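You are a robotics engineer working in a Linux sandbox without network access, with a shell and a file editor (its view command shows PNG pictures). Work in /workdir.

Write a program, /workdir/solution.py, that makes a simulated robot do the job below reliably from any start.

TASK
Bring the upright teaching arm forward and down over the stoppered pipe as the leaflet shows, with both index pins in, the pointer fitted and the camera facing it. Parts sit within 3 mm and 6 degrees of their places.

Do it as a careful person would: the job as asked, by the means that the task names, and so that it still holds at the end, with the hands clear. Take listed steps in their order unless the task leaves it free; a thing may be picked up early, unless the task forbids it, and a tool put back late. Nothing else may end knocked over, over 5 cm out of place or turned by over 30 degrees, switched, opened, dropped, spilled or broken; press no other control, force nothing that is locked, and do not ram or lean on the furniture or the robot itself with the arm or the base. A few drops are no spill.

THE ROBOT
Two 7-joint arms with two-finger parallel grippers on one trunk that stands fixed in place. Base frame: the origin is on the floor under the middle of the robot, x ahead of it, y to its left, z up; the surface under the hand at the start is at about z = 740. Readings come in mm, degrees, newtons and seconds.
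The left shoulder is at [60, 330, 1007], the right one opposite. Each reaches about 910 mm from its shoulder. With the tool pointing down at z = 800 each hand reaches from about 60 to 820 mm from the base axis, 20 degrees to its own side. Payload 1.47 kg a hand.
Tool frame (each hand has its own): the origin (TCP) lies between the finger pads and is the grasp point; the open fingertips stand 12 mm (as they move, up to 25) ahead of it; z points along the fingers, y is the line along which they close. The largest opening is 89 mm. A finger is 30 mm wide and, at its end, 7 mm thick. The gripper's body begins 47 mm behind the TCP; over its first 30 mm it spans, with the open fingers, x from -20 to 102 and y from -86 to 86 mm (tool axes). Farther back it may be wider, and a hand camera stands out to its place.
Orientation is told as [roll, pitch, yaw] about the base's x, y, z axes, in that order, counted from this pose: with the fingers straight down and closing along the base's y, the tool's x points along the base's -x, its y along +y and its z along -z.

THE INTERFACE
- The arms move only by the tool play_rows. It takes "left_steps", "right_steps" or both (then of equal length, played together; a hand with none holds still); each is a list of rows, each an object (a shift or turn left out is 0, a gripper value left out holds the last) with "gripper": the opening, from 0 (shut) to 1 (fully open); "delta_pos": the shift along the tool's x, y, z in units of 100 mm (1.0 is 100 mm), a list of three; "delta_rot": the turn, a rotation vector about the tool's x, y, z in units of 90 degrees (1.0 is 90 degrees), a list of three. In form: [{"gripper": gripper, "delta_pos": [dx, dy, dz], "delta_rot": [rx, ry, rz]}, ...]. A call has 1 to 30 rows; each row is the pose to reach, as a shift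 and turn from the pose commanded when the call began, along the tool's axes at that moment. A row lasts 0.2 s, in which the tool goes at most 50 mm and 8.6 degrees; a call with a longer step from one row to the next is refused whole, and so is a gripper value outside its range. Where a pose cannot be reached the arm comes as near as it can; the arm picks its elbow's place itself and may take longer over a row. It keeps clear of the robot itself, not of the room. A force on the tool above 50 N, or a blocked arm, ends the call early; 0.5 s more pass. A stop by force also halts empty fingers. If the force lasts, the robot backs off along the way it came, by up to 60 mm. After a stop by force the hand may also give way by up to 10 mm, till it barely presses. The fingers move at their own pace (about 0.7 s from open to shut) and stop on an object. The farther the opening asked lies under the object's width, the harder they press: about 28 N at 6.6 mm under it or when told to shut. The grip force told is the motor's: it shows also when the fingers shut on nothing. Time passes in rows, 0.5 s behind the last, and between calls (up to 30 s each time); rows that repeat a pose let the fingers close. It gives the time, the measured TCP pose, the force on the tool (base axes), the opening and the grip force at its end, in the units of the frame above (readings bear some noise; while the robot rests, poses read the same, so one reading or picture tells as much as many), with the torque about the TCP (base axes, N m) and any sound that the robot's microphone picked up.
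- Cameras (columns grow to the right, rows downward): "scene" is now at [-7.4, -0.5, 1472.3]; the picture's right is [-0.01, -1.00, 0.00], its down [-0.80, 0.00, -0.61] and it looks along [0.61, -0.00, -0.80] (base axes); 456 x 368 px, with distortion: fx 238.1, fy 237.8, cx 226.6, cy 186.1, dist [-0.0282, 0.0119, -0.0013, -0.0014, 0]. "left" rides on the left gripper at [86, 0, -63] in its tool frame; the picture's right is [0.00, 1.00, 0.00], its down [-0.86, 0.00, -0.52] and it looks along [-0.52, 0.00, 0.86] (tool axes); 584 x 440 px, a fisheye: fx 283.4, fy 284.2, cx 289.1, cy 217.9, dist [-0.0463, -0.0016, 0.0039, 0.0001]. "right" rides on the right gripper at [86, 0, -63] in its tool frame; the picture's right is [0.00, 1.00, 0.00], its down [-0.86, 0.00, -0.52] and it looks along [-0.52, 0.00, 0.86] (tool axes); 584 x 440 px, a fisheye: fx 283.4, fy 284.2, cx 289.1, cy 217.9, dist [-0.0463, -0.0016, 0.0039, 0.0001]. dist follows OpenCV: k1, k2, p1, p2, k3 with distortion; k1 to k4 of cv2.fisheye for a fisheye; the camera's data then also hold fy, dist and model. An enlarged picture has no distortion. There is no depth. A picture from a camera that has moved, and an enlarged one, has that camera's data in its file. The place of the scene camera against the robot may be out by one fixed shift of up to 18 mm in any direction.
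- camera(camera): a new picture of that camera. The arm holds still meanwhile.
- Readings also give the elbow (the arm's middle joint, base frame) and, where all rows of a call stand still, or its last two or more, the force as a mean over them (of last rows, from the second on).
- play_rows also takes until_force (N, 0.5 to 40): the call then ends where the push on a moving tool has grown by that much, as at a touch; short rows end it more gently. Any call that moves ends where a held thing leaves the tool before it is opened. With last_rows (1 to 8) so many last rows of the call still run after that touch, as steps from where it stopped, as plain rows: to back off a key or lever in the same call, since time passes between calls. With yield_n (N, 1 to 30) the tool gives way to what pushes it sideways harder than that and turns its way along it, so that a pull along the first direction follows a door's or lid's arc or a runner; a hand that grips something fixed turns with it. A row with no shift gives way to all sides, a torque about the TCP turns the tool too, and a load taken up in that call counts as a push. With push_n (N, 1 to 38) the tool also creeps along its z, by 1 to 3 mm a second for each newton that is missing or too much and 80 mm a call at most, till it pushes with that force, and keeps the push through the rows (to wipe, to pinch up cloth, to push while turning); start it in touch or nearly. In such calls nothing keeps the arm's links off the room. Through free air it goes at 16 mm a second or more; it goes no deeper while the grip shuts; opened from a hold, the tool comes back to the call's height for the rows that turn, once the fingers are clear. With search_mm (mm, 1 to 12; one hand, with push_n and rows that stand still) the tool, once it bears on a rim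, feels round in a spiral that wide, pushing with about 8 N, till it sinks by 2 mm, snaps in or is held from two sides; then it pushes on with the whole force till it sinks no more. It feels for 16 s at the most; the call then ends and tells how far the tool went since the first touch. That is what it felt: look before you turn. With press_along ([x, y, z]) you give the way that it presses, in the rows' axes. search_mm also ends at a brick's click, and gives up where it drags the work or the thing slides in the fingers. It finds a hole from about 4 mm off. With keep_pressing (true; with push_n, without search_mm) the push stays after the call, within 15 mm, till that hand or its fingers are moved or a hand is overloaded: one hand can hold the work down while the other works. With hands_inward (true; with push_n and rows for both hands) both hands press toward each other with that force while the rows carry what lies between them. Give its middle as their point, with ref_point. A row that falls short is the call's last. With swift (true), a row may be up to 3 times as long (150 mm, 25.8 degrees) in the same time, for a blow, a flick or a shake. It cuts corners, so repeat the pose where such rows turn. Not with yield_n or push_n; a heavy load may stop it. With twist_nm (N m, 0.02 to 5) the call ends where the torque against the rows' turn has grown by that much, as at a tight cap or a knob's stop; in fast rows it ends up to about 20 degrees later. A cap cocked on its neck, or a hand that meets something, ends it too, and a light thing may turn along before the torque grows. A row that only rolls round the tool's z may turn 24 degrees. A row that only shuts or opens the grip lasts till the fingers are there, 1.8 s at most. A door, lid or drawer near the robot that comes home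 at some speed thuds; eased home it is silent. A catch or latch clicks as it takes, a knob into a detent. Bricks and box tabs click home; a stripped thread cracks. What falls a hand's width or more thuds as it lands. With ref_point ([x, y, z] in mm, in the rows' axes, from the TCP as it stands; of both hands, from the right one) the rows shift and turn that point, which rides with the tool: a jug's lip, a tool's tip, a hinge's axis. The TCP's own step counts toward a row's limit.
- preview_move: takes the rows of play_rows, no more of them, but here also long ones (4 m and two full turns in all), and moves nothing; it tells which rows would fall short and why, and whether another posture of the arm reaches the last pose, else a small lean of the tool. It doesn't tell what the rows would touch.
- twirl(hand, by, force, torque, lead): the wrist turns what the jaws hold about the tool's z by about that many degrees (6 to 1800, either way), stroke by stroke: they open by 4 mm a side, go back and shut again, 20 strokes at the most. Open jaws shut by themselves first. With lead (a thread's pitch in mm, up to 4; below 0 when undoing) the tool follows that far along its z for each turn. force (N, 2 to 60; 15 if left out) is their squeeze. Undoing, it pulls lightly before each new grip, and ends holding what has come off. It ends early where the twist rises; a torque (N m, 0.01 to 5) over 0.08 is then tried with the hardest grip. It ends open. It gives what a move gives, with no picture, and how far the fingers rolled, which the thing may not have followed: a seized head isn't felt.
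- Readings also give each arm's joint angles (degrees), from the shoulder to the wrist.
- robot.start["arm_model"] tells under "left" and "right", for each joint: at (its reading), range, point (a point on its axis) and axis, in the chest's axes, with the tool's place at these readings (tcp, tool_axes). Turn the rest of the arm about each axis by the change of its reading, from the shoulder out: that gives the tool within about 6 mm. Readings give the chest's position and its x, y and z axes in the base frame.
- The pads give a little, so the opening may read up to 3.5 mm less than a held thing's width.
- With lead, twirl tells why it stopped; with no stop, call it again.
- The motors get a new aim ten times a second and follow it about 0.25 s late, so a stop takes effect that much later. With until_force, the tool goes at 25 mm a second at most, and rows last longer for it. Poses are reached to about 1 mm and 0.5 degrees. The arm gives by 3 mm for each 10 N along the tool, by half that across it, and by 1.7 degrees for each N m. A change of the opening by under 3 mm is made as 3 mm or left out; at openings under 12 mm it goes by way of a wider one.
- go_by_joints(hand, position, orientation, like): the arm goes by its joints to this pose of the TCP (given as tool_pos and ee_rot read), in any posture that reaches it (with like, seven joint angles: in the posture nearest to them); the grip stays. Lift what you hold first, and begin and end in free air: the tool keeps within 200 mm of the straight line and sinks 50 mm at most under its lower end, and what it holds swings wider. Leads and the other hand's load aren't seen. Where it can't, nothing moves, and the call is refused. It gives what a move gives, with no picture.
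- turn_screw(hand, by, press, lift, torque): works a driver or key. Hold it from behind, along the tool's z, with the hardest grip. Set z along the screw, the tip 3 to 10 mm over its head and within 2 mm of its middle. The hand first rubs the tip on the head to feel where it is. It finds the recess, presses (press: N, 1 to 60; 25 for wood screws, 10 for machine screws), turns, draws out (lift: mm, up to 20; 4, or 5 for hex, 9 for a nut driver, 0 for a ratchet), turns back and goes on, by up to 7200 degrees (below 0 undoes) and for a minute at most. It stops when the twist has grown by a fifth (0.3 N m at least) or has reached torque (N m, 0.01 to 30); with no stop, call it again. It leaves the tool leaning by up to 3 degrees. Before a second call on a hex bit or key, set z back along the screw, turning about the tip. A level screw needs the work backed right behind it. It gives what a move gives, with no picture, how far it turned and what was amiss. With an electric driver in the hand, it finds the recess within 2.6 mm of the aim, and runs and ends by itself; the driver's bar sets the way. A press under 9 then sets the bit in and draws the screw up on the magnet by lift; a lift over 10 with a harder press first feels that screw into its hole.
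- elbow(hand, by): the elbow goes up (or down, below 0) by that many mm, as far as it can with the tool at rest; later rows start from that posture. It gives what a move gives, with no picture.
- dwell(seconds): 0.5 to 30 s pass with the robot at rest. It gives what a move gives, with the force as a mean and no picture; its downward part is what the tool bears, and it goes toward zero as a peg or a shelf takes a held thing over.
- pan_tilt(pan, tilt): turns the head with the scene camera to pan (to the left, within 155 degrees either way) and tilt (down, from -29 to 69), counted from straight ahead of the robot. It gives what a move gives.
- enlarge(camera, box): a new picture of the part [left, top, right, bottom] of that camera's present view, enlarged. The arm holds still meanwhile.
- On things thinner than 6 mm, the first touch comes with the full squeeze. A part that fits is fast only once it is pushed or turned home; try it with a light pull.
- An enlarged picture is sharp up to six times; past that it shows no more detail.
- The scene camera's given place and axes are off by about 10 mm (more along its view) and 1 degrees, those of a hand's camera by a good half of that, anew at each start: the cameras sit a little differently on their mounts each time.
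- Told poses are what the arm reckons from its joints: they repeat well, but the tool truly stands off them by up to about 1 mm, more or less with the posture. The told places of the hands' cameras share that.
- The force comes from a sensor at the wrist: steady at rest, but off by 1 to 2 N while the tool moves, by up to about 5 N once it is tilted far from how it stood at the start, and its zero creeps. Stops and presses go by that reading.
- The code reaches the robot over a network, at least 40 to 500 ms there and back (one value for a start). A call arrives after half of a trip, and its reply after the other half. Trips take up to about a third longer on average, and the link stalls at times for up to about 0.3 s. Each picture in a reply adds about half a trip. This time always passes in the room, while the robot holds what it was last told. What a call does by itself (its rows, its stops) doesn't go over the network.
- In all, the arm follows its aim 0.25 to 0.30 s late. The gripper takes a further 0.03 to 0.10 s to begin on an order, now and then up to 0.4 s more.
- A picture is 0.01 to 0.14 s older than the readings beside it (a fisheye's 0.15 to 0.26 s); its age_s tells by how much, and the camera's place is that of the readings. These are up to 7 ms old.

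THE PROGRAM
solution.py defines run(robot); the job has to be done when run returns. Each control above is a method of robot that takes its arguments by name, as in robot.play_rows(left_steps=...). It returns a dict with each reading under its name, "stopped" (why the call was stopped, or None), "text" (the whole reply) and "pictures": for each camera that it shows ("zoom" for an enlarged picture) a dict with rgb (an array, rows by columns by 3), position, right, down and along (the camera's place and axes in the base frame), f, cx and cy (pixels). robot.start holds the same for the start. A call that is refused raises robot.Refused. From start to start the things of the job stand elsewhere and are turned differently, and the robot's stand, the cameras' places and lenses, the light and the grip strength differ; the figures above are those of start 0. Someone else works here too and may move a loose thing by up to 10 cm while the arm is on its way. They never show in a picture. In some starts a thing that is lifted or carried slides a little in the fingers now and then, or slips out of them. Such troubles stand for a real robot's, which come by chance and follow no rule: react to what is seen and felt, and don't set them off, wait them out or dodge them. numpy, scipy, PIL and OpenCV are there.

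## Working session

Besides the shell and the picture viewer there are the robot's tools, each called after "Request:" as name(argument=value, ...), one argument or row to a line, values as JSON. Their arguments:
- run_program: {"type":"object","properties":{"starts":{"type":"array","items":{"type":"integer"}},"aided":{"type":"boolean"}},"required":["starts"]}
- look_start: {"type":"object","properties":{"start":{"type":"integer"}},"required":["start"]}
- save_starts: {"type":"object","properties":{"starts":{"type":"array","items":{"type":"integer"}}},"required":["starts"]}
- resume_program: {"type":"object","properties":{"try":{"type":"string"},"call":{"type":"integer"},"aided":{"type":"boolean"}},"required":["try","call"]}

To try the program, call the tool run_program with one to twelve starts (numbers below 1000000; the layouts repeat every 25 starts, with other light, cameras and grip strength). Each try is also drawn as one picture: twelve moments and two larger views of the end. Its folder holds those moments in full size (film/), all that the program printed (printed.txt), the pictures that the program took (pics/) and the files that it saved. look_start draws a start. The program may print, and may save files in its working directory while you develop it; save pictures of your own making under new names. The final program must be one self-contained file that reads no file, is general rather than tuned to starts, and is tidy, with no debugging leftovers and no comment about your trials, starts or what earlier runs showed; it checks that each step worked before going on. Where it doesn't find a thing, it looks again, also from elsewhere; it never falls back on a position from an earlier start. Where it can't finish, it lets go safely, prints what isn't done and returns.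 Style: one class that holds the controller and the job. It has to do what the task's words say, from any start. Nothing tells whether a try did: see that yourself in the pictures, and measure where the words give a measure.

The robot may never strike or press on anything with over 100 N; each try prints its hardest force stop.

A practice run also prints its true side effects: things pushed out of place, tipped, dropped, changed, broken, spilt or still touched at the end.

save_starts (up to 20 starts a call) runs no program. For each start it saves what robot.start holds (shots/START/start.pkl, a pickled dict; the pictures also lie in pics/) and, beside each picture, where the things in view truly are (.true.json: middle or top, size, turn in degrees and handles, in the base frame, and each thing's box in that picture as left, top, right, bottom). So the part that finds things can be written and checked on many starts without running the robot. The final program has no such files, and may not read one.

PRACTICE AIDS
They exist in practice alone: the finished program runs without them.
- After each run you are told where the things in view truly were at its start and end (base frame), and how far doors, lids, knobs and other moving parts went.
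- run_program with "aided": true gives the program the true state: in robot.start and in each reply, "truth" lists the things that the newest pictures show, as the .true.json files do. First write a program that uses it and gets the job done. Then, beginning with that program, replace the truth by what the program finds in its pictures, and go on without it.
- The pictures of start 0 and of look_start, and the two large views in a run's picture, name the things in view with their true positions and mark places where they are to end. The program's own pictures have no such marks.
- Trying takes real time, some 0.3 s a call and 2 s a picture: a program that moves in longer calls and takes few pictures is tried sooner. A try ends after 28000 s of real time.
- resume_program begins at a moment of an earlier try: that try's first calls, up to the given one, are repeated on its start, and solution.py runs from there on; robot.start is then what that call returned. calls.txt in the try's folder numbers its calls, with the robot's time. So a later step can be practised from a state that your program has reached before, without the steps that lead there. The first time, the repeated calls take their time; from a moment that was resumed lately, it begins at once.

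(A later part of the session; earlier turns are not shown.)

```bash
cd /workdir; wc -l src/*.py; cat src/a_head.py src/b_models.py
```

```text
  140 src/a_head.py
  206 src/b_models.py
  227 src/c_vision.py
  295 src/d_motion.py
  276 src/e_seeing.py
  560 src/f_job.py
 1704 total
"""Sets up the teaching arm as its leaflet shows.

Order of work: pipe, stopper, upper arm, forearm, wrist, two index pins, pointer, mast camera.
Things are found by fitting their outlines to the hand cameras' pictures, and every route is
played through on a model of the arm before it is driven. Lengths are mm, angles degrees.
"""
from collections import namedtuple
from functools import lru_cache
from itertools import product

import cv2
import numpy as np
from numpy.linalg import inv, norm
from scipy.optimize import least_squares
from scipy.spatial import ConvexHull
from scipy.spatial.transform import Rotation

# ---------------------------------------------------------------------------------- geometry

X, Y, Z = EYE = np.eye(3)


def turn(axis, angle):
    """Rotation matrix about a unit axis."""
    x, y, z = axis
    k = np.array([[0, -z, y], [z, 0, -x], [-y, x, 0]])
    a = np.radians(angle)
    return EYE + np.sin(a) * k + (1 - np.cos(a)) * k @ k


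def pose(place=(0, 0, 0), axes=EYE):
    """4 x 4 transform."""
    t = np.eye(4)
    t[:3, :3], t[:3, 3] = axes, place
    return t


def nudge(six):
    """Transform of a shift and a rotation vector."""
    angle = norm(six[3:6])
    return pose(six[:3], turn(six[3:6] / angle, angle) if angle else EYE)


def apply(t, points):
    return np.asarray(points, float) @ t[:3, :3].T + t[:3, 3]


def unit(vector):
    return vector / norm(vector)


def angle_between(a, b):
    return np.degrees(np.arccos(np.clip(a @ b, -1, 1)))


def apart(a, b):
    """Distance and angle between two poses."""
    cosine = (np.trace(a[:3, :3].T @ b[:3, :3]) - 1) / 2
    return norm(a[:3, 3] - b[:3, 3]), np.degrees(np.arccos(np.clip(cosine, -1, 1)))


def sweep(a, b, step=40.0):
    """Evenly spaced poses from a (left out) to b."""
    shift = b[:3, 3] - a[:3, 3]
    spin = Rotation.from_matrix(a[:3, :3].T @ b[:3, :3]).as_rotvec(degrees=True)
    count = int(max(norm(shift) / step, norm(spin) / 8)) + 1
    return [pose(share * shift) @ a @ nudge(np.r_[0, 0, 0, share * spin])
            for share in np.arange(1, count + 1) / count]


def box(xs, ys, zs):
    return np.array(list(product(xs, ys, zs)), float)


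def drum(radius, ends, axis=2, at=(0, 0), sides=20):
    """Corners of a prism along a coordinate axis; with one end, of a flat disc."""
    a = np.arange(sides) * 2 * np.pi / sides
    rims = [np.insert(np.c_[at[0] + r * np.cos(a), at[1] + r * np.sin(a)], axis, end, axis=1)
            for r, end in zip(np.broadcast_to(radius, len(ends)), ends)]
    return np.vstack(rims)


def chamfered(radius, low, high, cut, sides=20):
    """Corners of a prism along z with its rims cut."""
    return drum((radius - cut, radius, radius, radius - cut), (low, low + cut, high - cut, high), sides=sides)


def moved(t, shapes):
    """A shape is the corners of a convex body and its colour; one with no colour only hides."""
    return [(apply(t, corners), colour) for corners, colour in shapes]


def solid(corners):
    """Face planes and bounds of a convex body; None for a flat one."""
    if len(corners) < 6 or np.linalg.svd(corners - corners.mean(0), compute_uv=False)[2] < 1e-6:
        return None
    return np.unique(ConvexHull(corners).equations.round(5), axis=0), corners.min(0), corners.max(0)


def solids(shapes):
    return [body for body in (solid(corners) for corners, _ in shapes) if body]


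def skin(corners, gap):
    """Points spread over the faces of an eight-cornered body."""
    cell = corners.reshape(2, 2, 2, 3)
    counts = [int(norm(np.diff(cell, axis=k), axis=-1).max() / gap) + 2 for k in range(3)]
    grid = box(*(np.linspace(0, 1, n) for n in counts))
    grid = grid[((grid == 0) | (grid == 1)).any(1)]
    u, v, w = (np.c_[1 - share, share] for share in grid.T)
    return np.einsum('ni,nj,nk,ijkc->nc', u, v, w, cell)


def clearance(points, bodies, most=40.0):
    """Least distance from the points to the bodies, counted up to a limit."""
    points = points.reshape(-1, 3)
    first, last = points.min(0), points.max(0)
    for faces, low, high in bodies:
        if (first < high + most).all() and (last > low - most).all():
            near = points[((points > low - most) & (points < high + most)).all(1)]
            if len(near):
                most = max(0, min(most, (near @ faces[:, :3].T + faces[:, 3]).max(1).min()))
    return most


def hidden(origin, points, body, margin=0.5, short=4.0):
    """Which of the points lie behind a body, seen from the origin."""
    faces, low, high = body
    lengths = norm(points - origin, axis=1)
    rays = (points - origin) / lengths[:, None]
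    middle = (low + high) / 2 - origin
    near = middle @ middle - (rays @ middle) ** 2 < (norm(high - low) / 2 + margin) ** 2
    slope = rays[near] @ faces[:, :3].T
    cut = (margin - faces[:, :3] @ origin - faces[:, 3]) / np.where(abs(slope) < 1e-9, 1e-9, slope)
    enter = np.where(slope <= -1e-9, cut, 0).max(1, initial=0)
    leave = np.where(slope > -1e-9, cut, np.inf).min(1, initial=np.inf)
    near[near] = enter < np.minimum(leave, lengths[near] - short)
    return near


# ------------------------------------------------------------------------------------ models

HANDS = ('left', 'right')
DOWN = np.diag([-1.0, 1.0, -1.0])  # tool axes with the fingers straight down
WIDEST = 88.9
PARKED = {hand: pose((280, 400 * side, 1130), turn(Z, 60 * side) @ DOWN)
          for hand, side in zip(HANDS, (1, -1))}
EASY_JOINTS = np.array([-18, -46, 0, 127, 0, 98, -138.0])  # either arm as it is parked
JOINT_LIMITS = np.array([(-90, -75, -75, 40, -165, 15, -169), (125, 95, 75, 152, 165, 150, 169)])
LEVERS = np.array([12, 12, 10, 10, 6, 6, 3])  # about how far a degree of each joint moves the hand
ARM_LENGTH, LINK_RADIUS = 642, 55  # from shoulder to wrist with the elbow at its limit
WRIST_ASIDE, WRIST_BEHIND = 76, 247  # where the wrist is against the TCP
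TABLE = 740.0

# The kit's frame has its origin on the table under the shoulder, and x along the joints' axes.
ANGLES = np.array([40.0, 70.0, 70.0])
SETTLING = np.array([0.35, 0.3, 0])
KIT_PLAY = (1.2, 1.2, 1.2, 0, 0, 0, 0.6, 0.8, 1.5)  # how far a close look may move the kit and its joints
KIT_FIXED = (0,) * 9
JOINTS = ('upper arm', 'forearm', 'wrist')
PLATE, RING, SOCKET = 12.0, (0.0, -164.7), (45.0, -215.0)
ON_PLATE = ((-70, -240), (70, 60))
BENCH = ((-420, -560), (290, 470))
SHOULDER_HOLE = pose((-22, 0, 82), turn(X, 40)) @ pose((0, 0, 30))
ELBOW_HOLE = pose((11, 0, 110), turn(X, 70)) @ pose((0, 0, 30))
BUSHING = [(drum(7.5, (-0.6,), 0), 'yellow'), (drum(3.7, (-0.7,), 0), 'dark')]
BASE = [
    (box((-70, 70), (-240, 60), (0, PLATE)), None),
    (box((-69.8, 69.8), (-239, 60), (PLATE,)), 'warm'),
    *((box((x - 1.5, x + 1.5), (-240, 60), (12.1,)), 'dark') for x in (-50, -25, 0, 25, 50)),
    *((drum(5, (PLATE, 15.5), at=at, sides=12), 'dark')
      for at in ((-60, 50), (-60, -230), (60, 50), (60, -150))),
    (drum(22, (PLATE, 19.8), at=RING), 'dark'),
    (box((-11.9, 11.9), (-11.9, 11.9), (PLATE, 29.7)) + (*SOCKET, 0), 'blue'),
    (box((-5.5, 5.5), (-5.5, 5.5), (29.9,)) + (*SOCKET, 0), 'dark'),
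    (drum(42, (PLATE, 17)), None), (drum(36, (17, 36)), None), (drum(36.2, (36, 41)), 'red'),
    (drum(41.2, (-22, -12), 0, (0, 82), 24), 'plain'), (drum(11.9, (-25.4, -22), 0, (0, 82)), 'dark'),
    (drum(26, (12, 22), 0, (0, 82)), None), (drum(19, (22, 56), 0, (0, 82)), None),
    *moved(SHOULDER_HOLE, BUSHING)]
LINKS = [
    [(np.vstack([drum(17.9, (-11.4, 11), 0), drum(21, (-11.4, 11), 0, (0, 110))]), 'plain'),
     (drum(12.9, (-14.2, -11.5), 0, (0, 110)), 'red'), (drum(41, (11.1, 21), 0, (0, 110), 24), 'plain'),
     *moved(ELBOW_HOLE, BUSHING)],
    [(np.vstack([drum(18, (22, 42), 0), drum(14, (22, 42), 0, (0, 100))]), 'plain'),
     (drum(15, (42, 56), 0), None), (drum(11, (10, 22), 0, (0, 100)), None)],
    [(drum(11.9, (-11.8, 29.7)), 'dark'), (drum(12.2, (24, 29)), 'red'), (drum(4.5, (-12,)), 'dark')]]
LEAFLET = [(np.vstack([box((-7, 170), (-217, 217), (0,)), box((140, 170), (-217, 217), (270,))]), None)]
HOLDER = [(box((-22, 22), (-21, 89), (0, 28)), 'plain')]
FURNITURE = [(box(*sides), None) for sides in (
    ((-460, 400), (-1200, 500), (-100, -6)),  # bench top
    ((330, 500), (-1200, 900), (0, 900)),  # wall
    ((-350, 400), (490, 900), (-100, 350)),  # tool chest
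    ((-200, 400), (-1200, -580), (0, 70)), ((100, 400), (-1200, -570), (0, 330)))]  # air trainer
HEAD_MAST = [(box((-150, 40), (-70, 70), (600, 1550)), None)]
HAND_BOX = [(box((-60, 150), (-90, 90), (-320, 20)), None)]
JOINT_BALL = drum((45, 105, 105, 45), (-100, -40, 40, 100), sides=8)

CAMERA_HEAD = np.vstack([box(*np.outer((24, 11, 10) - 1.8 * (1 - axis), (-1, 1))) for axis in EYE])

# A part's frame has its origin at the end that goes in first, and z from there to where it is
# gripped. body: its coloured shape; grip: how far along z, and how far the fingertips reach past
# that; rests: (pitch, roll, odds) as it may stand or lie, the handiest first.
PARTS = {
    'pipe': dict(
        shapes=[(chamfered(16, 0, 36, 0.4), 'grey'), (drum(12.5, (36.1,)), 'dark'), (drum(12.5, (-0.1,)), 'dark')],
        body=0, colour='dark', grip=(23, 9), rests=[(0, 0, 1), (90, 0, 0.9)]),
    'stopper': dict(
        shapes=[(drum((10.5, 11.5), (0, 8)), 'lime'), (chamfered(16, 8, 17, 0.5), 'lime'),
                (drum(10.5, (-0.1,)), 'plain')],
        body=1, colour='lime', grip=(12.5, 4), rests=[(0, 0, 1), (55, 0, 0.9), (90, 0, 0.9), (180, 0, 0.9)]),
    'pin': dict(
        shapes=[(drum((1.2, 2.9, 2.9), (0, 3, 28)), 'plain'), (chamfered(9.5, 28, 56, 1, 6), 'yellow')],
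        body=1, colour='yellow', grip=(59, 7), rests=[(90, 0, 1), (180, 0, 0.8)]),
    'pointer': dict(
        shapes=[(drum((0.5, 3.9, 3.9), (0, 8, 83)), 'plain'), (chamfered(9, 83, 105, 1.4), 'red')],
        body=1, colour='red', grip=(94, 8.5), rests=[(0, 0, 1), (86, 0, 0.9)]),
    'camera': dict(
        shapes=[(box((-4.9, 4.9), (-4.9, 4.9), (0, 50)), 'plain'), (CAMERA_HEAD + 60 * Z, 'dark'),
                *((drum(5.5, (11, 12.8), 1, (x, 60), 12), 'cyan') for x in (-13, 13))],
        body=1, colour='dark', grip=(60, 9),
        rests=[(0, 0, 1), (90, 0, 1), (90, 180, 0.9), (69, 90, 0.85), (69, 270, 0.85), (180, 0, 0.8)])}
# How a part may have slid and swivelled between the fingers, in the tool's axes, the least first.
SLIPS = sorted(((x, 0, z, 0, swivel, 0) for x in (0, -7, 7) for z in (0, 6, -6) for swivel in (0, -14, 14, -28, 28)),
               key=lambda slip: norm(np.divide(slip, (1, 1, 1, 2, 2, 2))))
# How far short of home the fingers may let go: a pin is pushed on, and the pointer drops by itself.
SHORTS = {'pin': (0, 11, 12.5, 14.5, 17), 'pointer': (0, 8, 16)}
# What is fitted: its kind, how deep it goes into its seat, and the hand that does it best.
SEATS = {'pipe': ('pipe', 8, 'left'), 'stopper': ('stopper', 8, 'left'),
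         'shoulder pin': ('pin', 28, 'left'), 'elbow pin': ('pin', 28, 'left'),
         'pointer': ('pointer', 83, 'right'), 'camera': ('camera', 18, 'right')}


def length(postures):
    """A measure of the way through some postures, with a little added for each stop."""
    return (norm(np.diff(postures, axis=0) * LEVERS, axis=1) + 30).sum()


def levelled(kit):
    """A pose set down flat on the table."""
    return pose((*kit[:2, 3], TABLE), spin_of(kit))


def link_frames(kit, angles):
    frames = [kit]
    for length, angle in zip((82, 110, 100), angles):
        frames.append(frames[-1] @ pose((0, 0, length), turn(X, angle)))
    return frames[1:]


def kit_shapes(kit, angles):
    frames = [kit] + link_frames(kit, angles)
    return [shape for t, shapes in zip(frames, [BASE] + LINKS) for shape in moved(t, shapes)]


def seat_of(name, kit, angles):
    """Where a part belongs."""
    upper, _, wrist = link_frames(kit, angles)
    inward, pointer = pose((28, 0, 0), turn(Y, -90)), wrist @ pose((0, 0, 71), turn(X, 180))
    raised = max(0, kit[2, 3] + PLATE + 45 - pointer[2, 3])  # under a low arm it stands on the stopper
    return {'pipe': kit @ pose((*RING, PLATE)), 'stopper': kit @ pose((*RING, PLATE + 28)),
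            'shoulder pin': kit @ SHOULDER_HOLE @ inward, 'elbow pin': upper @ ELBOW_HOLE @ inward,
            'pointer': pointer @ pose((0, 0, raised)),
            'camera': kit @ pose((*SOCKET, PLATE))}[name]


def fingertip(opening):
    """How far the fingertips stand ahead of the TCP."""
    return np.interp(opening, [0, 13, 27, 45, 67, 89], [25, 25.5, 25.4, 23.8, 19.8, 12.5])


def hand_shapes(opening):
    """Gripper body and fingers in the tool's frame."""
    tip, half = fingertip(opening), opening / 2
    bodies = [box((-22, 33), (-54, 54), (-150, -44))]
    link = box((-15, 15), (half / 2, half * 0.8 + 54), (tip - 62, tip - 40))
    link[1::2, 1] = np.tile([half, half + 16], 2)
    finger = (box((-15, 15), (half, half + 7.5), (tip - 48, tip)),
              box((-10, 10), (half, half + 14), (tip - 50, tip - 10)),
              link, box((-15, 15), (half / 2, half * 0.8 + 54), (-85, tip - 62)))
    bodies += [corners * (1, side, 1) for side in (1, -1) for corners in finger]
    return [(corners, None) for corners in bodies]


@lru_cache(maxsize=None)
def hand_points(opening, gap):
    """Points on the gripper and its camera."""
    body, *fingers = (corners for corners, _ in hand_shapes(opening))
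    camera = box((72, 114), (-17, 17), (-100, -58)), box((30, 80), (-10, 10), (-150, -90))
    return np.vstack([skin(corners, gap) for corners in fingers]
                     + [skin(corners, max(gap, 14)) for corners in (body, *camera)])


def resting(kind, pitch, roll):
    """A part's pose as it lies on a level top, with its body over the origin."""
    t = pose(axes=turn(X, pitch) @ turn(Z, roll))
    floor = corners_of(kind, t)[:, 2].min() - (4 if (kind, pitch) == ('pointer', 0) else 0)
    return pose((*-middle_of(kind, t)[:2], -floor)) @ t


def rests_of(kind):
    """The poses in which a part can be put down; the pointer stands only in its holder."""
    return [resting(kind, pitch, roll) for pitch, roll, _ in PARTS[kind]['rests'][kind == 'pointer':]]


def middle_of(kind, place):
    return apply(place, PARTS[kind]['shapes'][PARTS[kind]['body']][0].mean(0))


def misfit(kind, off):
    """How far a part's body is from its place, given its pose against its seat."""
    return middle_of(kind, off) - middle_of(kind, pose())


def spin_of(t):
    """The part of a turn that is about z."""
    return turn(Z, np.degrees(np.arctan2(t[1, 0] - t[0, 1], t[0, 0] + t[1, 1])))


def corners_of(kind, place):
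    return np.vstack([corners for corners, _ in moved(place, PARTS[kind]['shapes'])])


def girth(kind, held):
    """How wide a part is between the fingers, given its pose in the tool's frame."""
    return np.ptp(corners_of(kind, held)[:, 1])


def grasp_of(kind, place, across, tilt, aside):
    """Tool pose that closes along a level line on a resting part, leaning about that line."""
    (along, inset), corners = PARTS[kind]['grip'], corners_of(kind, place)
    point = middle_of(kind, place) if kind == 'pin' and tilt else apply(place, (0, 0, along))
    if abs(across @ place[:3, 2]) > 0.7:  # by its ends
        point = (corners.min(0) + corners.max(0)) / 2
    axes = turn(across, tilt) @ np.c_[np.cross(Z, across), across, -Z]
    # A leaning pad reaches the part with its lower corner, which has to stay off the bench.
    slope, height = axes[2, 0], point[2] - corners[:, 2].min() - 1.5
    shift = aside + np.sign(slope) * max(9 * abs(slope), 15 - height / (2 * abs(slope) + 1e-9))
    inset = min(inset, (height + shift * slope - 15 * abs(slope)) / -axes[2, 2])
    return pose(point, axes) @ pose((shift, 0, inset - fingertip(np.ptp(corners @ across))))


def within(points, bounds):
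    flat = np.asarray(points)[..., :2]
    return ((flat > bounds[0]) & (flat < bounds[1])).all(-1)
```

```bash
cd /workdir; cat src/c_vision.py
```

```text
# ---------------------------------------------------------------------------------- pictures

# How the logarithms of red, green and blue step up at the edge of a shape of each colour.
TINTS = {'dark': (0, -1, 0), 'yellow': (1, 0, -1), 'red': (1, -1, 0), 'warm': (1, -1, 0),
         'lime': (0, 1, -1), 'blue': (-1, 0, 1), 'cyan': (-1, 1, 0)}

# The kit's pose, its angles and some things' places, as fitted to pictures; then, for each thing,
# for the kit's base and for its links, the share of its outline that lies on edges.
Fit = namedtuple('Fit', 'kit angles places shares')


def best_fit(fits, enough):
    """The first fit in which the first thing has a share that is enough, or else the best one."""
    best = None
    for fit in fits:
        if best is None or fit.shares[0] > best.shares[0]:
            best = fit
        if best.shares[0] > enough:
            break
    return best


def told_pose(shot):
    return pose(shot['position'], np.transpose([shot['right'], shot['down'], shot['along']]))


def project(picture, points, eye=None):
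    """Pixels of points in the base frame."""
    eye = picture['eye'] if eye is None else eye
    x, y, z = ((np.atleast_2d(points) - eye[:3, 3]) @ eye[:3, :3]).T
    if picture.get('model') == 'fisheye':
        off = np.hypot(x, y) + 1e-9
        angle = np.minimum(np.arctan2(off, z), 1.5)
        scale = angle * np.polyval([*picture['dist'][::-1], 1], angle ** 2) / off
    else:
        scale = 1 / np.maximum(z, 1e-3)
    return np.c_[picture['f'] * x * scale + picture['cx'],
                 picture.get('fy', picture['f']) * y * scale + picture['cy']]


def on_level(picture, pixels, height):
    """Where the rays of these pixels meet a level; far away if they don't."""
    flat = (np.atleast_2d(pixels) - (picture['cx'], picture['cy'])) / (
        picture['f'], picture.get('fy', picture['f']))
    rays = np.c_[flat, np.ones(len(flat))]
    if picture.get('model') == 'fisheye':
        angle = off = norm(flat, axis=1) + 1e-9
        for _ in range(6):
            angle = off / np.polyval([*picture['dist'][::-1], 1], angle ** 2)
        rays = np.c_[flat * (np.sin(angle) / off)[:, None], np.cos(angle)]
    rays = rays @ picture['eye'][:3, :3].T
    origin = picture['eye'][:3, 3]
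    return origin + rays * (abs(origin[2] - height) / np.maximum(-rays[:, 2:], 1e-3))


def in_view(picture, pixels):
    rows, columns = picture['rgb'].shape[:2]
    inside = within(pixels, ((4, 4), (columns - 5, rows - 5)))
    if picture.get('model') == 'fisheye':
        inside &= norm(pixels - (picture['cx'], picture['cy']), axis=1) < 0.92 * picture['f']
    return inside


def colour_masks(picture):
    """Which pixels have the colours of the parts and of the bench's mat."""
    if 'masks' not in picture:
        soft = cv2.GaussianBlur(picture['soft'], (0, 0), 0.5 if 'model' in picture else 1.5)
        red, green, blue = np.log(soft + 10).transpose(2, 0, 1)
        warm, sunny = red - green, green - blue
        masks = dict(yellow=(sunny > 0.75) & (warm > 0.05), lime=(sunny > 0.6) & (warm < -0.08),
                     red=(warm > 0.6) & (sunny < 0.6), blue=(sunny < -0.17) & (warm < -0.12),
                     cyan=(warm < -0.3) & (abs(sunny + 0.03) < 0.14))
        plain = ~np.any(list(masks.values()), axis=0)
        masks['mat'] = plain & (sunny - warm > 0.17) & (warm < 0)
        level = np.median(green[masks['mat']]) if masks['mat'].mean() > 0.02 else 4.6
        dim = level - green
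        masks['dark'] = plain & (dim > 0.15) & (sunny - warm < 0.1 + 0.15 * dim) | masks['cyan']
        picture['masks'] = masks
    return picture['masks']


def blobs(mask):
    """Centre, area and pixels of each larger patch of a mask."""
    count, labels, stats, centres = cv2.connectedComponentsWithStats(mask.astype(np.uint8))
    return [(centres[k], stats[k, 4], labels == k) for k in range(1, count) if stats[k, 4] >= 15]


def likeness(picture, shapes, place, patch, valid):
    """How well a part at this place covers a patch of colour: 1 at best."""
    pixels = [project(picture, corners) for corners, _ in moved(place, shapes)]
    rows, columns = patch.shape
    left, top = np.clip(np.vstack(pixels).min(0) - 6, 0, (columns - 1, rows - 1)).astype(int)
    right, bottom = np.clip(np.vstack(pixels).max(0) + 7, 1, (columns, rows)).astype(int)
    window = np.s_[top:bottom, left:right]
    label = np.zeros(patch[window].shape, np.uint8)
    facing = (picture['eye'][:3, 3] - place[:3, 3]) @ place[:3, 1] > 20
    for index, (corners, (_, colour)) in enumerate(zip(pixels, shapes)):
        if index < 2 or colour == 'cyan' and facing:
            hull = cv2.convexHull(np.clip((corners - (left, top)) * 8, -2e4, 2e4).astype(np.int32))
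            cv2.fillConvexPoly(label, hull, {'plain': 1, 'cyan': 3}.get(colour, 2), shift=3)
    masks, seen = colour_masks(picture), valid[window]
    body, steel, lenses = label >= 2, (label == 1) & seen, (label == 3) & seen
    shared = np.count_nonzero(body & patch[window])
    score = shared / (np.count_nonzero(body & seen) + 0.5 * np.count_nonzero(body & ~seen)
                      + np.count_nonzero(patch) - shared)
    slack = 0.02 * np.count_nonzero(body) + 1
    bare = np.count_nonzero(steel & masks['mat'][window])
    score *= 1 - 0.4 * (bare + 0.3 * slack) / (np.count_nonzero(steel) + slack)
    cyan = masks['cyan'][window] & patch[window]
    return score * (1 - 0.3 * np.count_nonzero(cyan ^ lenses) / (np.count_nonzero(cyan | lenses) + slack))


def refuted(pictures, bodies, kind, place):
    """Whether most pictures with a clear view of a part's place show none of its colour there."""
    points, votes = middle_of(kind, place) + box((-5, 0, 5), (-5, 0, 5), (-3, 3)), 0
    for picture in pictures:
        pixels = project(picture, points)
        if in_view(picture, pixels).all() and not any(
                hidden(picture['eye'][:3, 3], points, body, 3).any() for body in bodies + picture['fingers']):
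            columns, rows = pixels.round().astype(int).T
            votes += 1 if colour_masks(picture)[PARTS[kind]['colour']][rows, columns].mean() > 0.15 else -1.5
    return votes < 0


def outline(picture, eye, shapes, bodies):
    """Marks along the visible outlines of shapes, each as a blend of two of their corners."""
    origin, marks, offset = eye[:3, 3], [], 0
    for index, (corners, colour) in enumerate(shapes):
        rays = corners - origin
        ahead = unit(rays.mean(0))
        if colour and (rays @ ahead).min() > 5:
            right = unit(np.cross(eye[:3, 1], ahead))
            flat = np.c_[rays @ right, rays @ np.cross(ahead, right)] / (rays @ ahead)[:, None]
            first = cv2.convexHull((flat * 1000).astype(np.float32), returnPoints=False).ravel()
            second = np.roll(first, -1)
            run = np.r_[0, np.cumsum(norm(flat[second] - flat[first], axis=1))] * picture['f']
            along = np.arange(3.5, run[-1], max(7, run[-1] / 200))
            side = np.searchsorted(run, along) - 1
            marks.append(np.c_[first[side] + offset, second[side] + offset, np.full(len(side), index),
                               (along - run[side]) / (run[side + 1] - run[side])])
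        offset += len(corners)
    marks = np.vstack(marks + [np.zeros((0, 4))])
    (first, second, shape), blend = marks[:, :3].astype(int).T, marks[:, 3:]
    corners = np.vstack([corners for corners, _ in shapes])
    edge = corners[second] - corners[first]
    points = corners[first] + blend * edge
    pixels = project(picture, points, eye)
    tangent = project(picture, points + 1e-3 * edge, eye) - pixels
    keep = in_view(picture, pixels)
    for index, body in enumerate(bodies + picture['fingers']):
        test = keep & (shape != index)
        if body and test.any():
            keep[test] = ~hidden(origin, points[test], body)
    found = dict(first=first, second=second, blend=blend, shape=shape, pixel=pixels,
                 normal=tangent[:, ::-1] * (1, -1) / (norm(tangent, axis=1)[:, None] + 1e-12),
                 size=norm(points - origin, axis=1) / picture['f'])
    return {key: values[keep] for key, values in found.items()}


def find_edges(picture, marks, shapes, reach):
    """For each mark, the pixel of the best edge within reach across it, and whether there is one."""
    limit = np.maximum(reach / marks['size'], 1.5)[:, None]
    half = int(limit.max() * 2 + 8)
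    steps = np.arange(-half, half + 1) / 2
    normal, profile = marks['normal'], 0
    for aside in (-1.5, 0, 1.5):
        start = marks['pixel'] + aside * normal[:, ::-1] * (1, -1)
        at = (start[:, None] + steps[:, None] * normal[:, None]).astype(np.float32)
        profile = profile + cv2.remap(picture['soft'], at, None, cv2.INTER_LINEAR,
                                      borderMode=cv2.BORDER_REPLICATE) / 3
    rise, steps = np.log((profile[:, :-6] + 12) / (profile[:, 6:] + 12)), steps[3:-3]
    tints = np.array([TINTS.get(shapes[index][1], (0, 0, 0)) for index in marks['shape']])
    contrast = np.where(tints.any(1)[:, None], np.einsum('nsc,nc->ns', rise, tints), abs(rise).max(2))
    peaks = (contrast >= np.roll(contrast, 1, 1)) & (contrast >= np.roll(contrast, -1, 1))
    merit = np.where(peaks & (abs(steps) <= limit), contrast * np.exp(-0.7 * (steps / limit) ** 2), -1)
    best = np.arange(len(merit)), merit.argmax(1)
    change = (profile[:, :-6] - profile[:, 6:])[best]
    slope = np.maximum(np.einsum('nsc,nc->ns', profile[:, 2:-4] - profile[:, 4:-2], change), 0)
    shift = steps[best[1]]
    for _ in range(3):
        weight = (slope ** 2 + 1e-6) * np.exp(-(steps - shift[:, None]) ** 2 / 8)
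        shift = weight @ steps / weight.sum(1)
    return marks['pixel'] + shift[:, None] * normal, (merit[best] > 0) & (contrast[best] > 0.13)


def fit_outlines(pictures, build, spread, reaches, eye_of=lambda x, picture: picture['eye'], x=None):
    """Finds the x, expected within spread of zero, for which build(x) lies on the pictures' edges.

    Gives x and, for each shape, how many of its marks lie on an edge and how many it has.
    """
    spread = np.array(spread, float)
    free = np.flatnonzero(spread)
    x = np.zeros(len(spread)) if x is None else x.copy()
    hits = shape = np.zeros(0, int)
    shapes = build(x)
    for reach in reaches:
        shapes = build(x)
        bodies = [solid(corners) for corners, _ in shapes]
        views = [(picture, outline(picture, eye_of(x, picture), shapes, bodies)) for picture in pictures]
        views = [(picture, marks) for picture, marks in views if len(marks['size'])]
        if not views:
            return x, np.zeros(len(shapes)), np.zeros(len(shapes))
        for picture, marks in views:
            marks['edge'], marks['found'] = find_edges(picture, marks, shapes, reach)

        def misses(x):
            corners, out = np.vstack([corners for corners, _ in build(x)]), []
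            for picture, m in views:
                points = corners[m['first']] * (1 - m['blend']) + corners[m['second']] * m['blend']
                off = project(picture, points, eye_of(x, picture)) - m['edge']
                out.append((off * m['normal']).sum(1) * m['size'])
            return np.concatenate(out)

        found, size, shape = (np.concatenate([marks[key] for _, marks in views])
                              for key in ('found', 'size', 'shape'))
        miss, step = misses(x), np.zeros(len(free))
        slopes = np.array([(misses(x + probe) - miss) / 0.01 for probe in np.eye(len(x))[free] * 0.01]).T
        for _ in range(12):
            outlying = (miss + slopes @ step) / np.maximum(max(reach / 4, 0.3), size / 2)
            weight = found / (1 + outlying ** 2) ** 2 / np.maximum(size, 0.15) ** 2 / 5
            step = -np.linalg.solve(slopes.T @ (weight[:, None] * slopes) + np.diag(spread[free] ** -2),
                                    slopes.T @ (weight * miss) + x[free] / spread[free] ** 2)
        x[free] += step
        hits = found & (abs(miss + slopes @ step) < np.maximum(0.5, 0.8 * size))
    return x, np.bincount(shape, hits, len(shapes)), np.bincount(shape, minlength=len(shapes))
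```

```bash
cd /workdir; cat src/d_motion.py
```

```text
class TeachingArmJob:
    """Drives both arms through the leaflet's steps. A step that goes wrong raises RuntimeError."""

    def __init__(self, robot):
        self.robot = robot
        self.troubles = (RuntimeError, robot.Refused)
        self.state = dict(robot.start)
        self.chest = pose(self.state['chest position'], np.transpose(self.state['chest axes']))
        self.aim = {hand: self.tool(hand) for hand in HANDS}  # the poses last commanded
        self.lens = {hand: robot.start['pictures'][hand] for hand in HANDS}
        self.told_eye = {hand: inv(self.tool(hand)) @ told_pose(self.lens[hand]) for hand in HANDS}
        self.eye = dict(self.told_eye)  # each hand's camera in its tool's frame, as calibrated
        self.kit, self.angles = None, np.zeros(3)
        self.lead = np.array([0, 0.7, 0])  # how far each link lags behind the hand that turns it
        self.leaflet_place, self.leaflet, self.holder = pose((160, -150, 0)), [], []
        self.barred = {hand: [] for hand in HANDS}  # postures that an arm failed to reach
        self.trail = {hand: [] for hand in HANDS}  # the postures by which it came, the latest first
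        self.loose = []  # (score, kind, place) of the parts lying about
        self.fitted = {}  # the parts in their seats, by name, with their poses against these
        self.hand = self.name = self.kind = None  # the hand at work and what it has taken
        self.held = self.source = None  # that part's pose in the tool's frame, and where it was taken

    # -------------------------------------------------------------------------------- moving

    def call(self, control, **arguments):
        reply = getattr(self.robot, control)(**arguments)
        self.state.update(reply)
        return reply

    def tool(self, hand):
        roll, pitch, yaw = self.state[hand + '_ee_rot']
        return pose(self.state[hand + '_tool_pos'],
                    turn(Z, yaw) @ turn(Y, pitch) @ turn(X, roll) @ DOWN)

    def joints(self, hand):
        return np.array(self.state[hand + '_joint angles'], float)

    def opening(self):
        return self.state[self.hand + '_opening']

    def drive(self, path, opening=None, **options):
        """Plays poses as rows of the working hand. Tells why it was stopped, or None."""
        hand = self.hand
        for first in range(0, len(path), 21):
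            goals, rows = path[first:first + 21], []
            for goal in goals:
                change = inv(self.aim[hand]) @ goal
                spin = Rotation.from_matrix(change[:3, :3]).as_rotvec(degrees=True)
                rows.append(dict(delta_pos=(change[:3, 3] / 100).tolist(), delta_rot=(spin / 90).tolist()))
                if opening is not None:
                    rows[-1]['gripper'] = min(opening / WIDEST, 1.0)
            stopped = self.call('play_rows', **{hand + '_steps': rows}, **options)['stopped']
            self.aim[hand], tool = goals[-1], self.tool(hand)
            distance, angle = apart(goals[-1], tool)
            if stopped or distance > 4 or angle > 2.5 or 'push_n' in options:
                nearest = min(goals, key=lambda goal: sum(apart(goal, tool)))
                self.aim[hand] = pose(tool[:3, 3], nearest[:3, :3]) if apart(nearest, tool)[1] < 1 else tool
                self.check_grip()
                return stopped or 'the arm fell short'
            self.check_grip()
        return None

    def slide(self, goal, step=15.0, **options):
        """Goes straight to a pose. Tells why it was stopped, or None."""
        return self.drive(sweep(self.aim[self.hand], goal, step) + [goal], **options)

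    def shift(self, way, step=15.0, **options):
        return self.slide(pose(way) @ self.aim[self.hand], step, **options)

    def set_fingers(self, opening):
        self.call('play_rows', **{self.hand + '_steps': [dict(gripper=min(opening / WIDEST, 1.0))]})

    def close_on(self, width):
        """Shuts the fingers gently, and tells whether they hold something this wide."""
        self.set_fingers(width + 5)
        self.set_fingers(0)
        return abs(self.opening() - width + 0.5) < 4

    def check_grip(self):
        if self.held is not None and self.opening() < 12:
            self.held = None
            raise RuntimeError(f'the {self.kind} slipped out of the fingers')

    def go_by_joints(self, goal, like):
        orientation = Rotation.from_matrix(goal[:3, :3] @ DOWN).as_euler('xyz', degrees=True)
        try:
            stopped = self.call('go_by_joints', hand=self.hand, position=goal[:3, 3].tolist(),
                                orientation=orientation.tolist(), like=[float(a) for a in like])['stopped']
        except self.robot.Refused as refusal:
            stopped = refusal
        self.aim[self.hand] = self.tool(self.hand) if stopped else goal
        self.check_grip()
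        if stopped:
            self.barred[self.hand].append(like)
            raise RuntimeError(f'the {self.hand} hand did not arrive: {stopped}')

    def travel(self, route, opening=None):
        """Takes the working hand along a route, sets its fingers and lets it come to rest for pictures."""
        hand, (goal, corners, _) = self.hand, route
        postures = np.vstack([np.linspace(a, b, int(abs((b - a) * LEVERS).max() / 500) + 2)[1:]
                              for a, b in zip(corners, corners[1:])])
        for tool, posture in zip([*self.chain(hand, postures)[0][:-1], goal], postures):
            self.go_by_joints(tool, posture)
        self.trail[hand] = corners[::-1]
        if opening is not None and abs(opening - self.opening()) > 1.5:
            self.set_fingers(opening)
        else:
            self.call('dwell', seconds=0.5)

    def park(self):
        """Takes the working hand aside."""
        hand, points = self.hand, self.hull(self.opening(), self.kind, self.held)
        route = self.route(hand, self.joints(hand), [PARKED[hand]], points, self.obstacles(hand))
        if route is None:
            raise RuntimeError(f'there is no clear way out for the {hand} hand')
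        self.travel(route)

    def use(self, hand):
        if self.hand not in (None, hand):
            self.park()
        self.hand = hand

    # ------------------------------------------------------------------------------ planning

    def chain(self, hand, postures):
        """For rows of joint angles: the tool's pose, a point on each joint's axis, and that axis."""
        model = self.state['arm_model'][hand]
        frames, points, lines = np.tile(self.chest, (len(postures), 1, 1)), [], []
        axes, origin = frames[:, :3, :3], frames[:, :3, 3]
        for point, axis, angles in zip(model['point'], model['axis'], (postures - model['at']).T):
            points.append(origin + axes @ point)
            lines.append(axes @ axis)
            axes[:] = axes @ Rotation.from_rotvec(np.outer(angles, axis), degrees=True).as_matrix()
            origin[:] = points[-1] - axes @ point
        tools = frames @ pose(model['tcp'], np.transpose(model['tool_axes']))
        return tools, np.stack(points, 1), np.stack(lines, 1)

    def solve(self, hand, postures, goal, rounds, locked=()):
        """Takes rows of joint angles to a pose of the tool by least steps, as the robot does.

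        Gives them, and which of them got there.
        """
        for _ in range(rounds):
            tools, points, lines = self.chain(hand, postures)
            slopes = np.dstack([np.cross(lines, tools[:, None, :3, 3] - points) / 300, lines])
            slopes[:, locked] = 0
            spins = Rotation.from_matrix(goal[:3, :3] @ tools[:, :3, :3].swapaxes(1, 2)).as_rotvec()
            misses = np.c_[(goal - tools)[:, :3, 3] / 300, spins]
            steps = np.degrees(slopes @ np.linalg.solve(
                slopes.swapaxes(1, 2) @ slopes + 1e-4 * np.eye(6), misses[..., None]))[..., 0]
            postures = postures + steps * 30 / np.maximum(abs(steps).max(1, keepdims=True), 30)
        return postures, norm(misses, axis=1) < 0.01

    def links(self, hand, postures):
        """For rows of joint angles: the tool's pose, and points along the middle of forearm and wrist."""
        tools, points, _ = self.chain(hand, postures)
        forearm = np.linspace(points[:, 3], points[:, 5], 8, axis=1)
        wrist = tools[:, None, :3, 3] - tools[:, None, :3, 2] * [[195], [260]]
        return tools, np.hstack([forearm, wrist])

    def shoulder(self, hand):
        return apply(self.chest, self.state['arm_model'][hand]['point'][0])

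    def spare(self, hand, tool):
        """How much of the arm's length is to spare with the tool at this pose."""
        x, y, z = apply(inv(tool), self.shoulder(hand))
        return ARM_LENGTH - np.hypot(np.hypot(x, y) - WRIST_ASIDE, z + WRIST_BEHIND)

    def postures(self, hand, goals, bodies):
        """The postures at the first goal from which the tool can go straight on through the others.

        Each comes with its cost and with the posture at the last goal.
        """
        if any(self.spare(hand, goal) < 0 for goal in goals):
            return []
        seeds = [(30 - elbow, 25, elbow, 100, wrist, 60, roll) for elbow, wrist, roll
                 in product(range(-55, 40, 15), (-100, 0, 100), (-120, 0, 120))]
        first, there = self.solve(hand, np.array(seeds, float), goals[0], 14, [2])
        first = (first[there] + 180) % 360 - 180
        first = first[((first > JOINT_LIMITS[0]) & (first < JOINT_LIMITS[1])).all(1)]
        if not len(first):
            return []
        stages, good = [first[np.unique(first[:, 2:5:2].round(-1), axis=0, return_index=True)[1]]], True
        for goal in (t for a, b in zip(goals, goals[1:]) for t in sweep(a, b)):
            stage, there = self.solve(hand, stages[-1], goal, 3)
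            good &= there & (abs(stage - stages[-1]).max(1) < 20)
            stages.append(stage)
        options = []
        for way in np.stack(stages, 1)[np.broadcast_to(good, len(stages[0]))]:
            margins = np.minimum(way - JOINT_LIMITS[0], JOINT_LIMITS[1] - way).min(0)
            room = clearance(self.links(hand, way)[1], bodies, 90)
            if margins.min() > 0 and room > LINK_RADIUS + 5:
                cost = np.maximum(25 - margins, 0).sum() + abs(way[0, 2] + 10) / 3 - 2 * room
                options.append((cost, way[0], way[-1]))
        return options

    def scenery(self, angles=None, but=()):
        """Shapes of the kit with what is fitted to it, and of the leaflet."""
        angles = self.angles if angles is None else angles
        return kit_shapes(self.kit, angles) + self.leaflet + self.fitted_shapes(self.kit, angles, but)

    def fitted_shapes(self, kit, angles, but=()):
        return [(corners, None) for name, off in self.fitted.items() if name not in but
                for corners, _ in moved(seat_of(name, kit, angles) @ off, PARTS[SEATS[name][0]]['shapes'])]

    def obstacles(self, hand, but=None, angles=None):
        """All that a hand has to keep clear of, but for a loose part's place or a fitted part's name."""
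        shapes = self.scenery(angles, [but] if isinstance(but, str) else ()) + self.holder
        for _, kind, place in self.loose:
            if place is not but:
                shapes += moved(place, PARTS[kind]['shapes'])
        other = HANDS[hand == 'left']
        shoulder, elbow, wrist = self.chain(other, EASY_JOINTS[None])[1][0, 1::2]
        joints = [JOINT_BALL + point for point in (shoulder * (1, 1, 0), shoulder, elbow, wrist)]
        shapes += [(np.vstack(limb), None) for limb in zip(joints, joints[1:])]
        return solids(shapes + moved(PARKED[other], HAND_BOX) + HEAD_MAST + moved(self.kit, FURNITURE))

    @staticmethod
    def hull(opening, kind=None, held=None):
        """Points on a hand and on what it holds."""
        points = [hand_points(int(opening), 22)]
        if held is not None:
            points += [apply(held, skin(box(*zip(corners.min(0), corners.max(0))), 16))
                       for corners, _ in PARTS[kind]['shapes']]
        return np.vstack(points)

    @staticmethod
    def leeway(poses, opening, bodies):
        """The room that a hand has at these poses; the pads, being known best, count 6 mm more."""
        points = hand_points(int(opening), 6)
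        pads, rest = (clearance(np.array([apply(t, part) for t in poses]), bodies, 16)
                      for part in (points[points[:, 2] > 5], points[points[:, 2] <= 5]))
        return min(pads + 6, rest) if pads > 1 else 0

    def exits(self, hand, posture):
        """Ways from a posture out into free air, each a list of postures."""
        start = self.chain(hand, posture[None])[0][0]
        x, y, z = apply(inv(self.kit), start[:3, 3])
        high, front, side = max(z + 20, 150), min(x - 20, -190), max(y, 220) if y > -60 else min(y, -400)
        inward = unit((self.shoulder(hand) - start[:3, 3]) * (1, 1, 0))
        low, top = np.minimum(JOINT_LIMITS[0], posture) - 3, np.maximum(JOINT_LIMITS[1], posture) + 3
        ways = [[posture]]
        for places in ([(x, y, high)], [(front, y, z)], [(x, y, high), (front, y, high)],
                       [(x, y, high + 110)], [(x, y, high + 110), (front, y, high + 110)],
                       [(x, side, high)], [(x, side, high), (front, side, high)], [(x, y, high) + 120 * inward],
                       [(front, y, z + 35)], [(x, y + 90, z)], [(x, y - 90, z)], [(x, y - 90, z), (front, y - 90, z)]):
            way = [posture]
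            for place in apply(self.kit, places):
                goal = pose(place, start[:3, :3])
                goal = pose(inward * 1.2 * max(5 - self.spare(hand, goal), 0)) @ goal
                (station,), (there,) = self.solve(hand, way[-1][None], goal, 5)
                if there and (station > low).all() and (station < top).all():
                    way.append(station)
            if len(way) > len(places):
                ways.append(way)
        return ways

    def route(self, hand, joints, goals, points, bodies, floor=100):
        """A clear way from a posture to the first goal, from which the tool can go on through the others.

        Away from its ends it keeps about the floor's height over the bench.
        Gives that goal, the postures on the way to it and the posture at the last goal; or None.
        """
        options = self.postures(hand, goals, bodies)
        options.sort(key=lambda option: option[0] + length([joints, option[1]]) / 40)
        (start,), arm = self.links(hand, joints[None])
        ends = [(t[:3, 3], clearance(apply(t, points), bodies) - 2) for t in (start, goals[0])]
        arm_room = clearance(arm, bodies, 80) - 2

        def clear(corners, wanted):
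            postures = np.vstack([np.linspace(a, b, int(length([a, b]) / 16) + 2)
                                  for a, b in zip(corners, corners[1:] or corners)])
            if any(norm((postures[1:] - barred) * LEVERS, axis=1).min() < 20 for barred in self.barred[hand]):
                return False
            tools, links = self.links(hand, postures)
            clouds = points @ tools[:, :3, :3].swapaxes(1, 2) + tools[:, None, :3, 3]
            needs = np.min([np.where(norm(tools[:, :3, 3] - end, axis=1) < 70, min(room, wanted), wanted)
                            for end, room in ends], 0)
            away = np.min([norm((tools[:, :3, 3] - end)[:, :2], axis=1) for end, _ in ends], 0) > 90
            return (clouds[away, :, 2].min(initial=np.inf) > TABLE + min(floor, 5 * wanted)
                    and clearance(links, bodies, 80) > min(LINK_RADIUS + wanted / 4, arm_room)
                    and all(clearance(clouds[needs == need], bodies, need) >= need for need in set(needs) if need > 0))

        if not options:
            return None
        starts = self.exits(hand, joints) + [[joints] + self.trail[hand][:count] for count in (2, 3, 4)]
        for wanted in (20, 9):
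            outs = [way for way in starts if clear(way, wanted)]
            for _, first, last in options[:3]:
                ins = [way[::-1] for way in self.exits(hand, first) if clear(way, wanted)]
                for out, hub, back in sorted(product(outs, ([], [EASY_JOINTS]), ins),
                                             key=lambda ways: length(sum(ways, [])))[:60]:
                    if clear(out[-1:] + hub + back[:1], wanted):
                        return goals[0], out + hub + back, last
        return None
```

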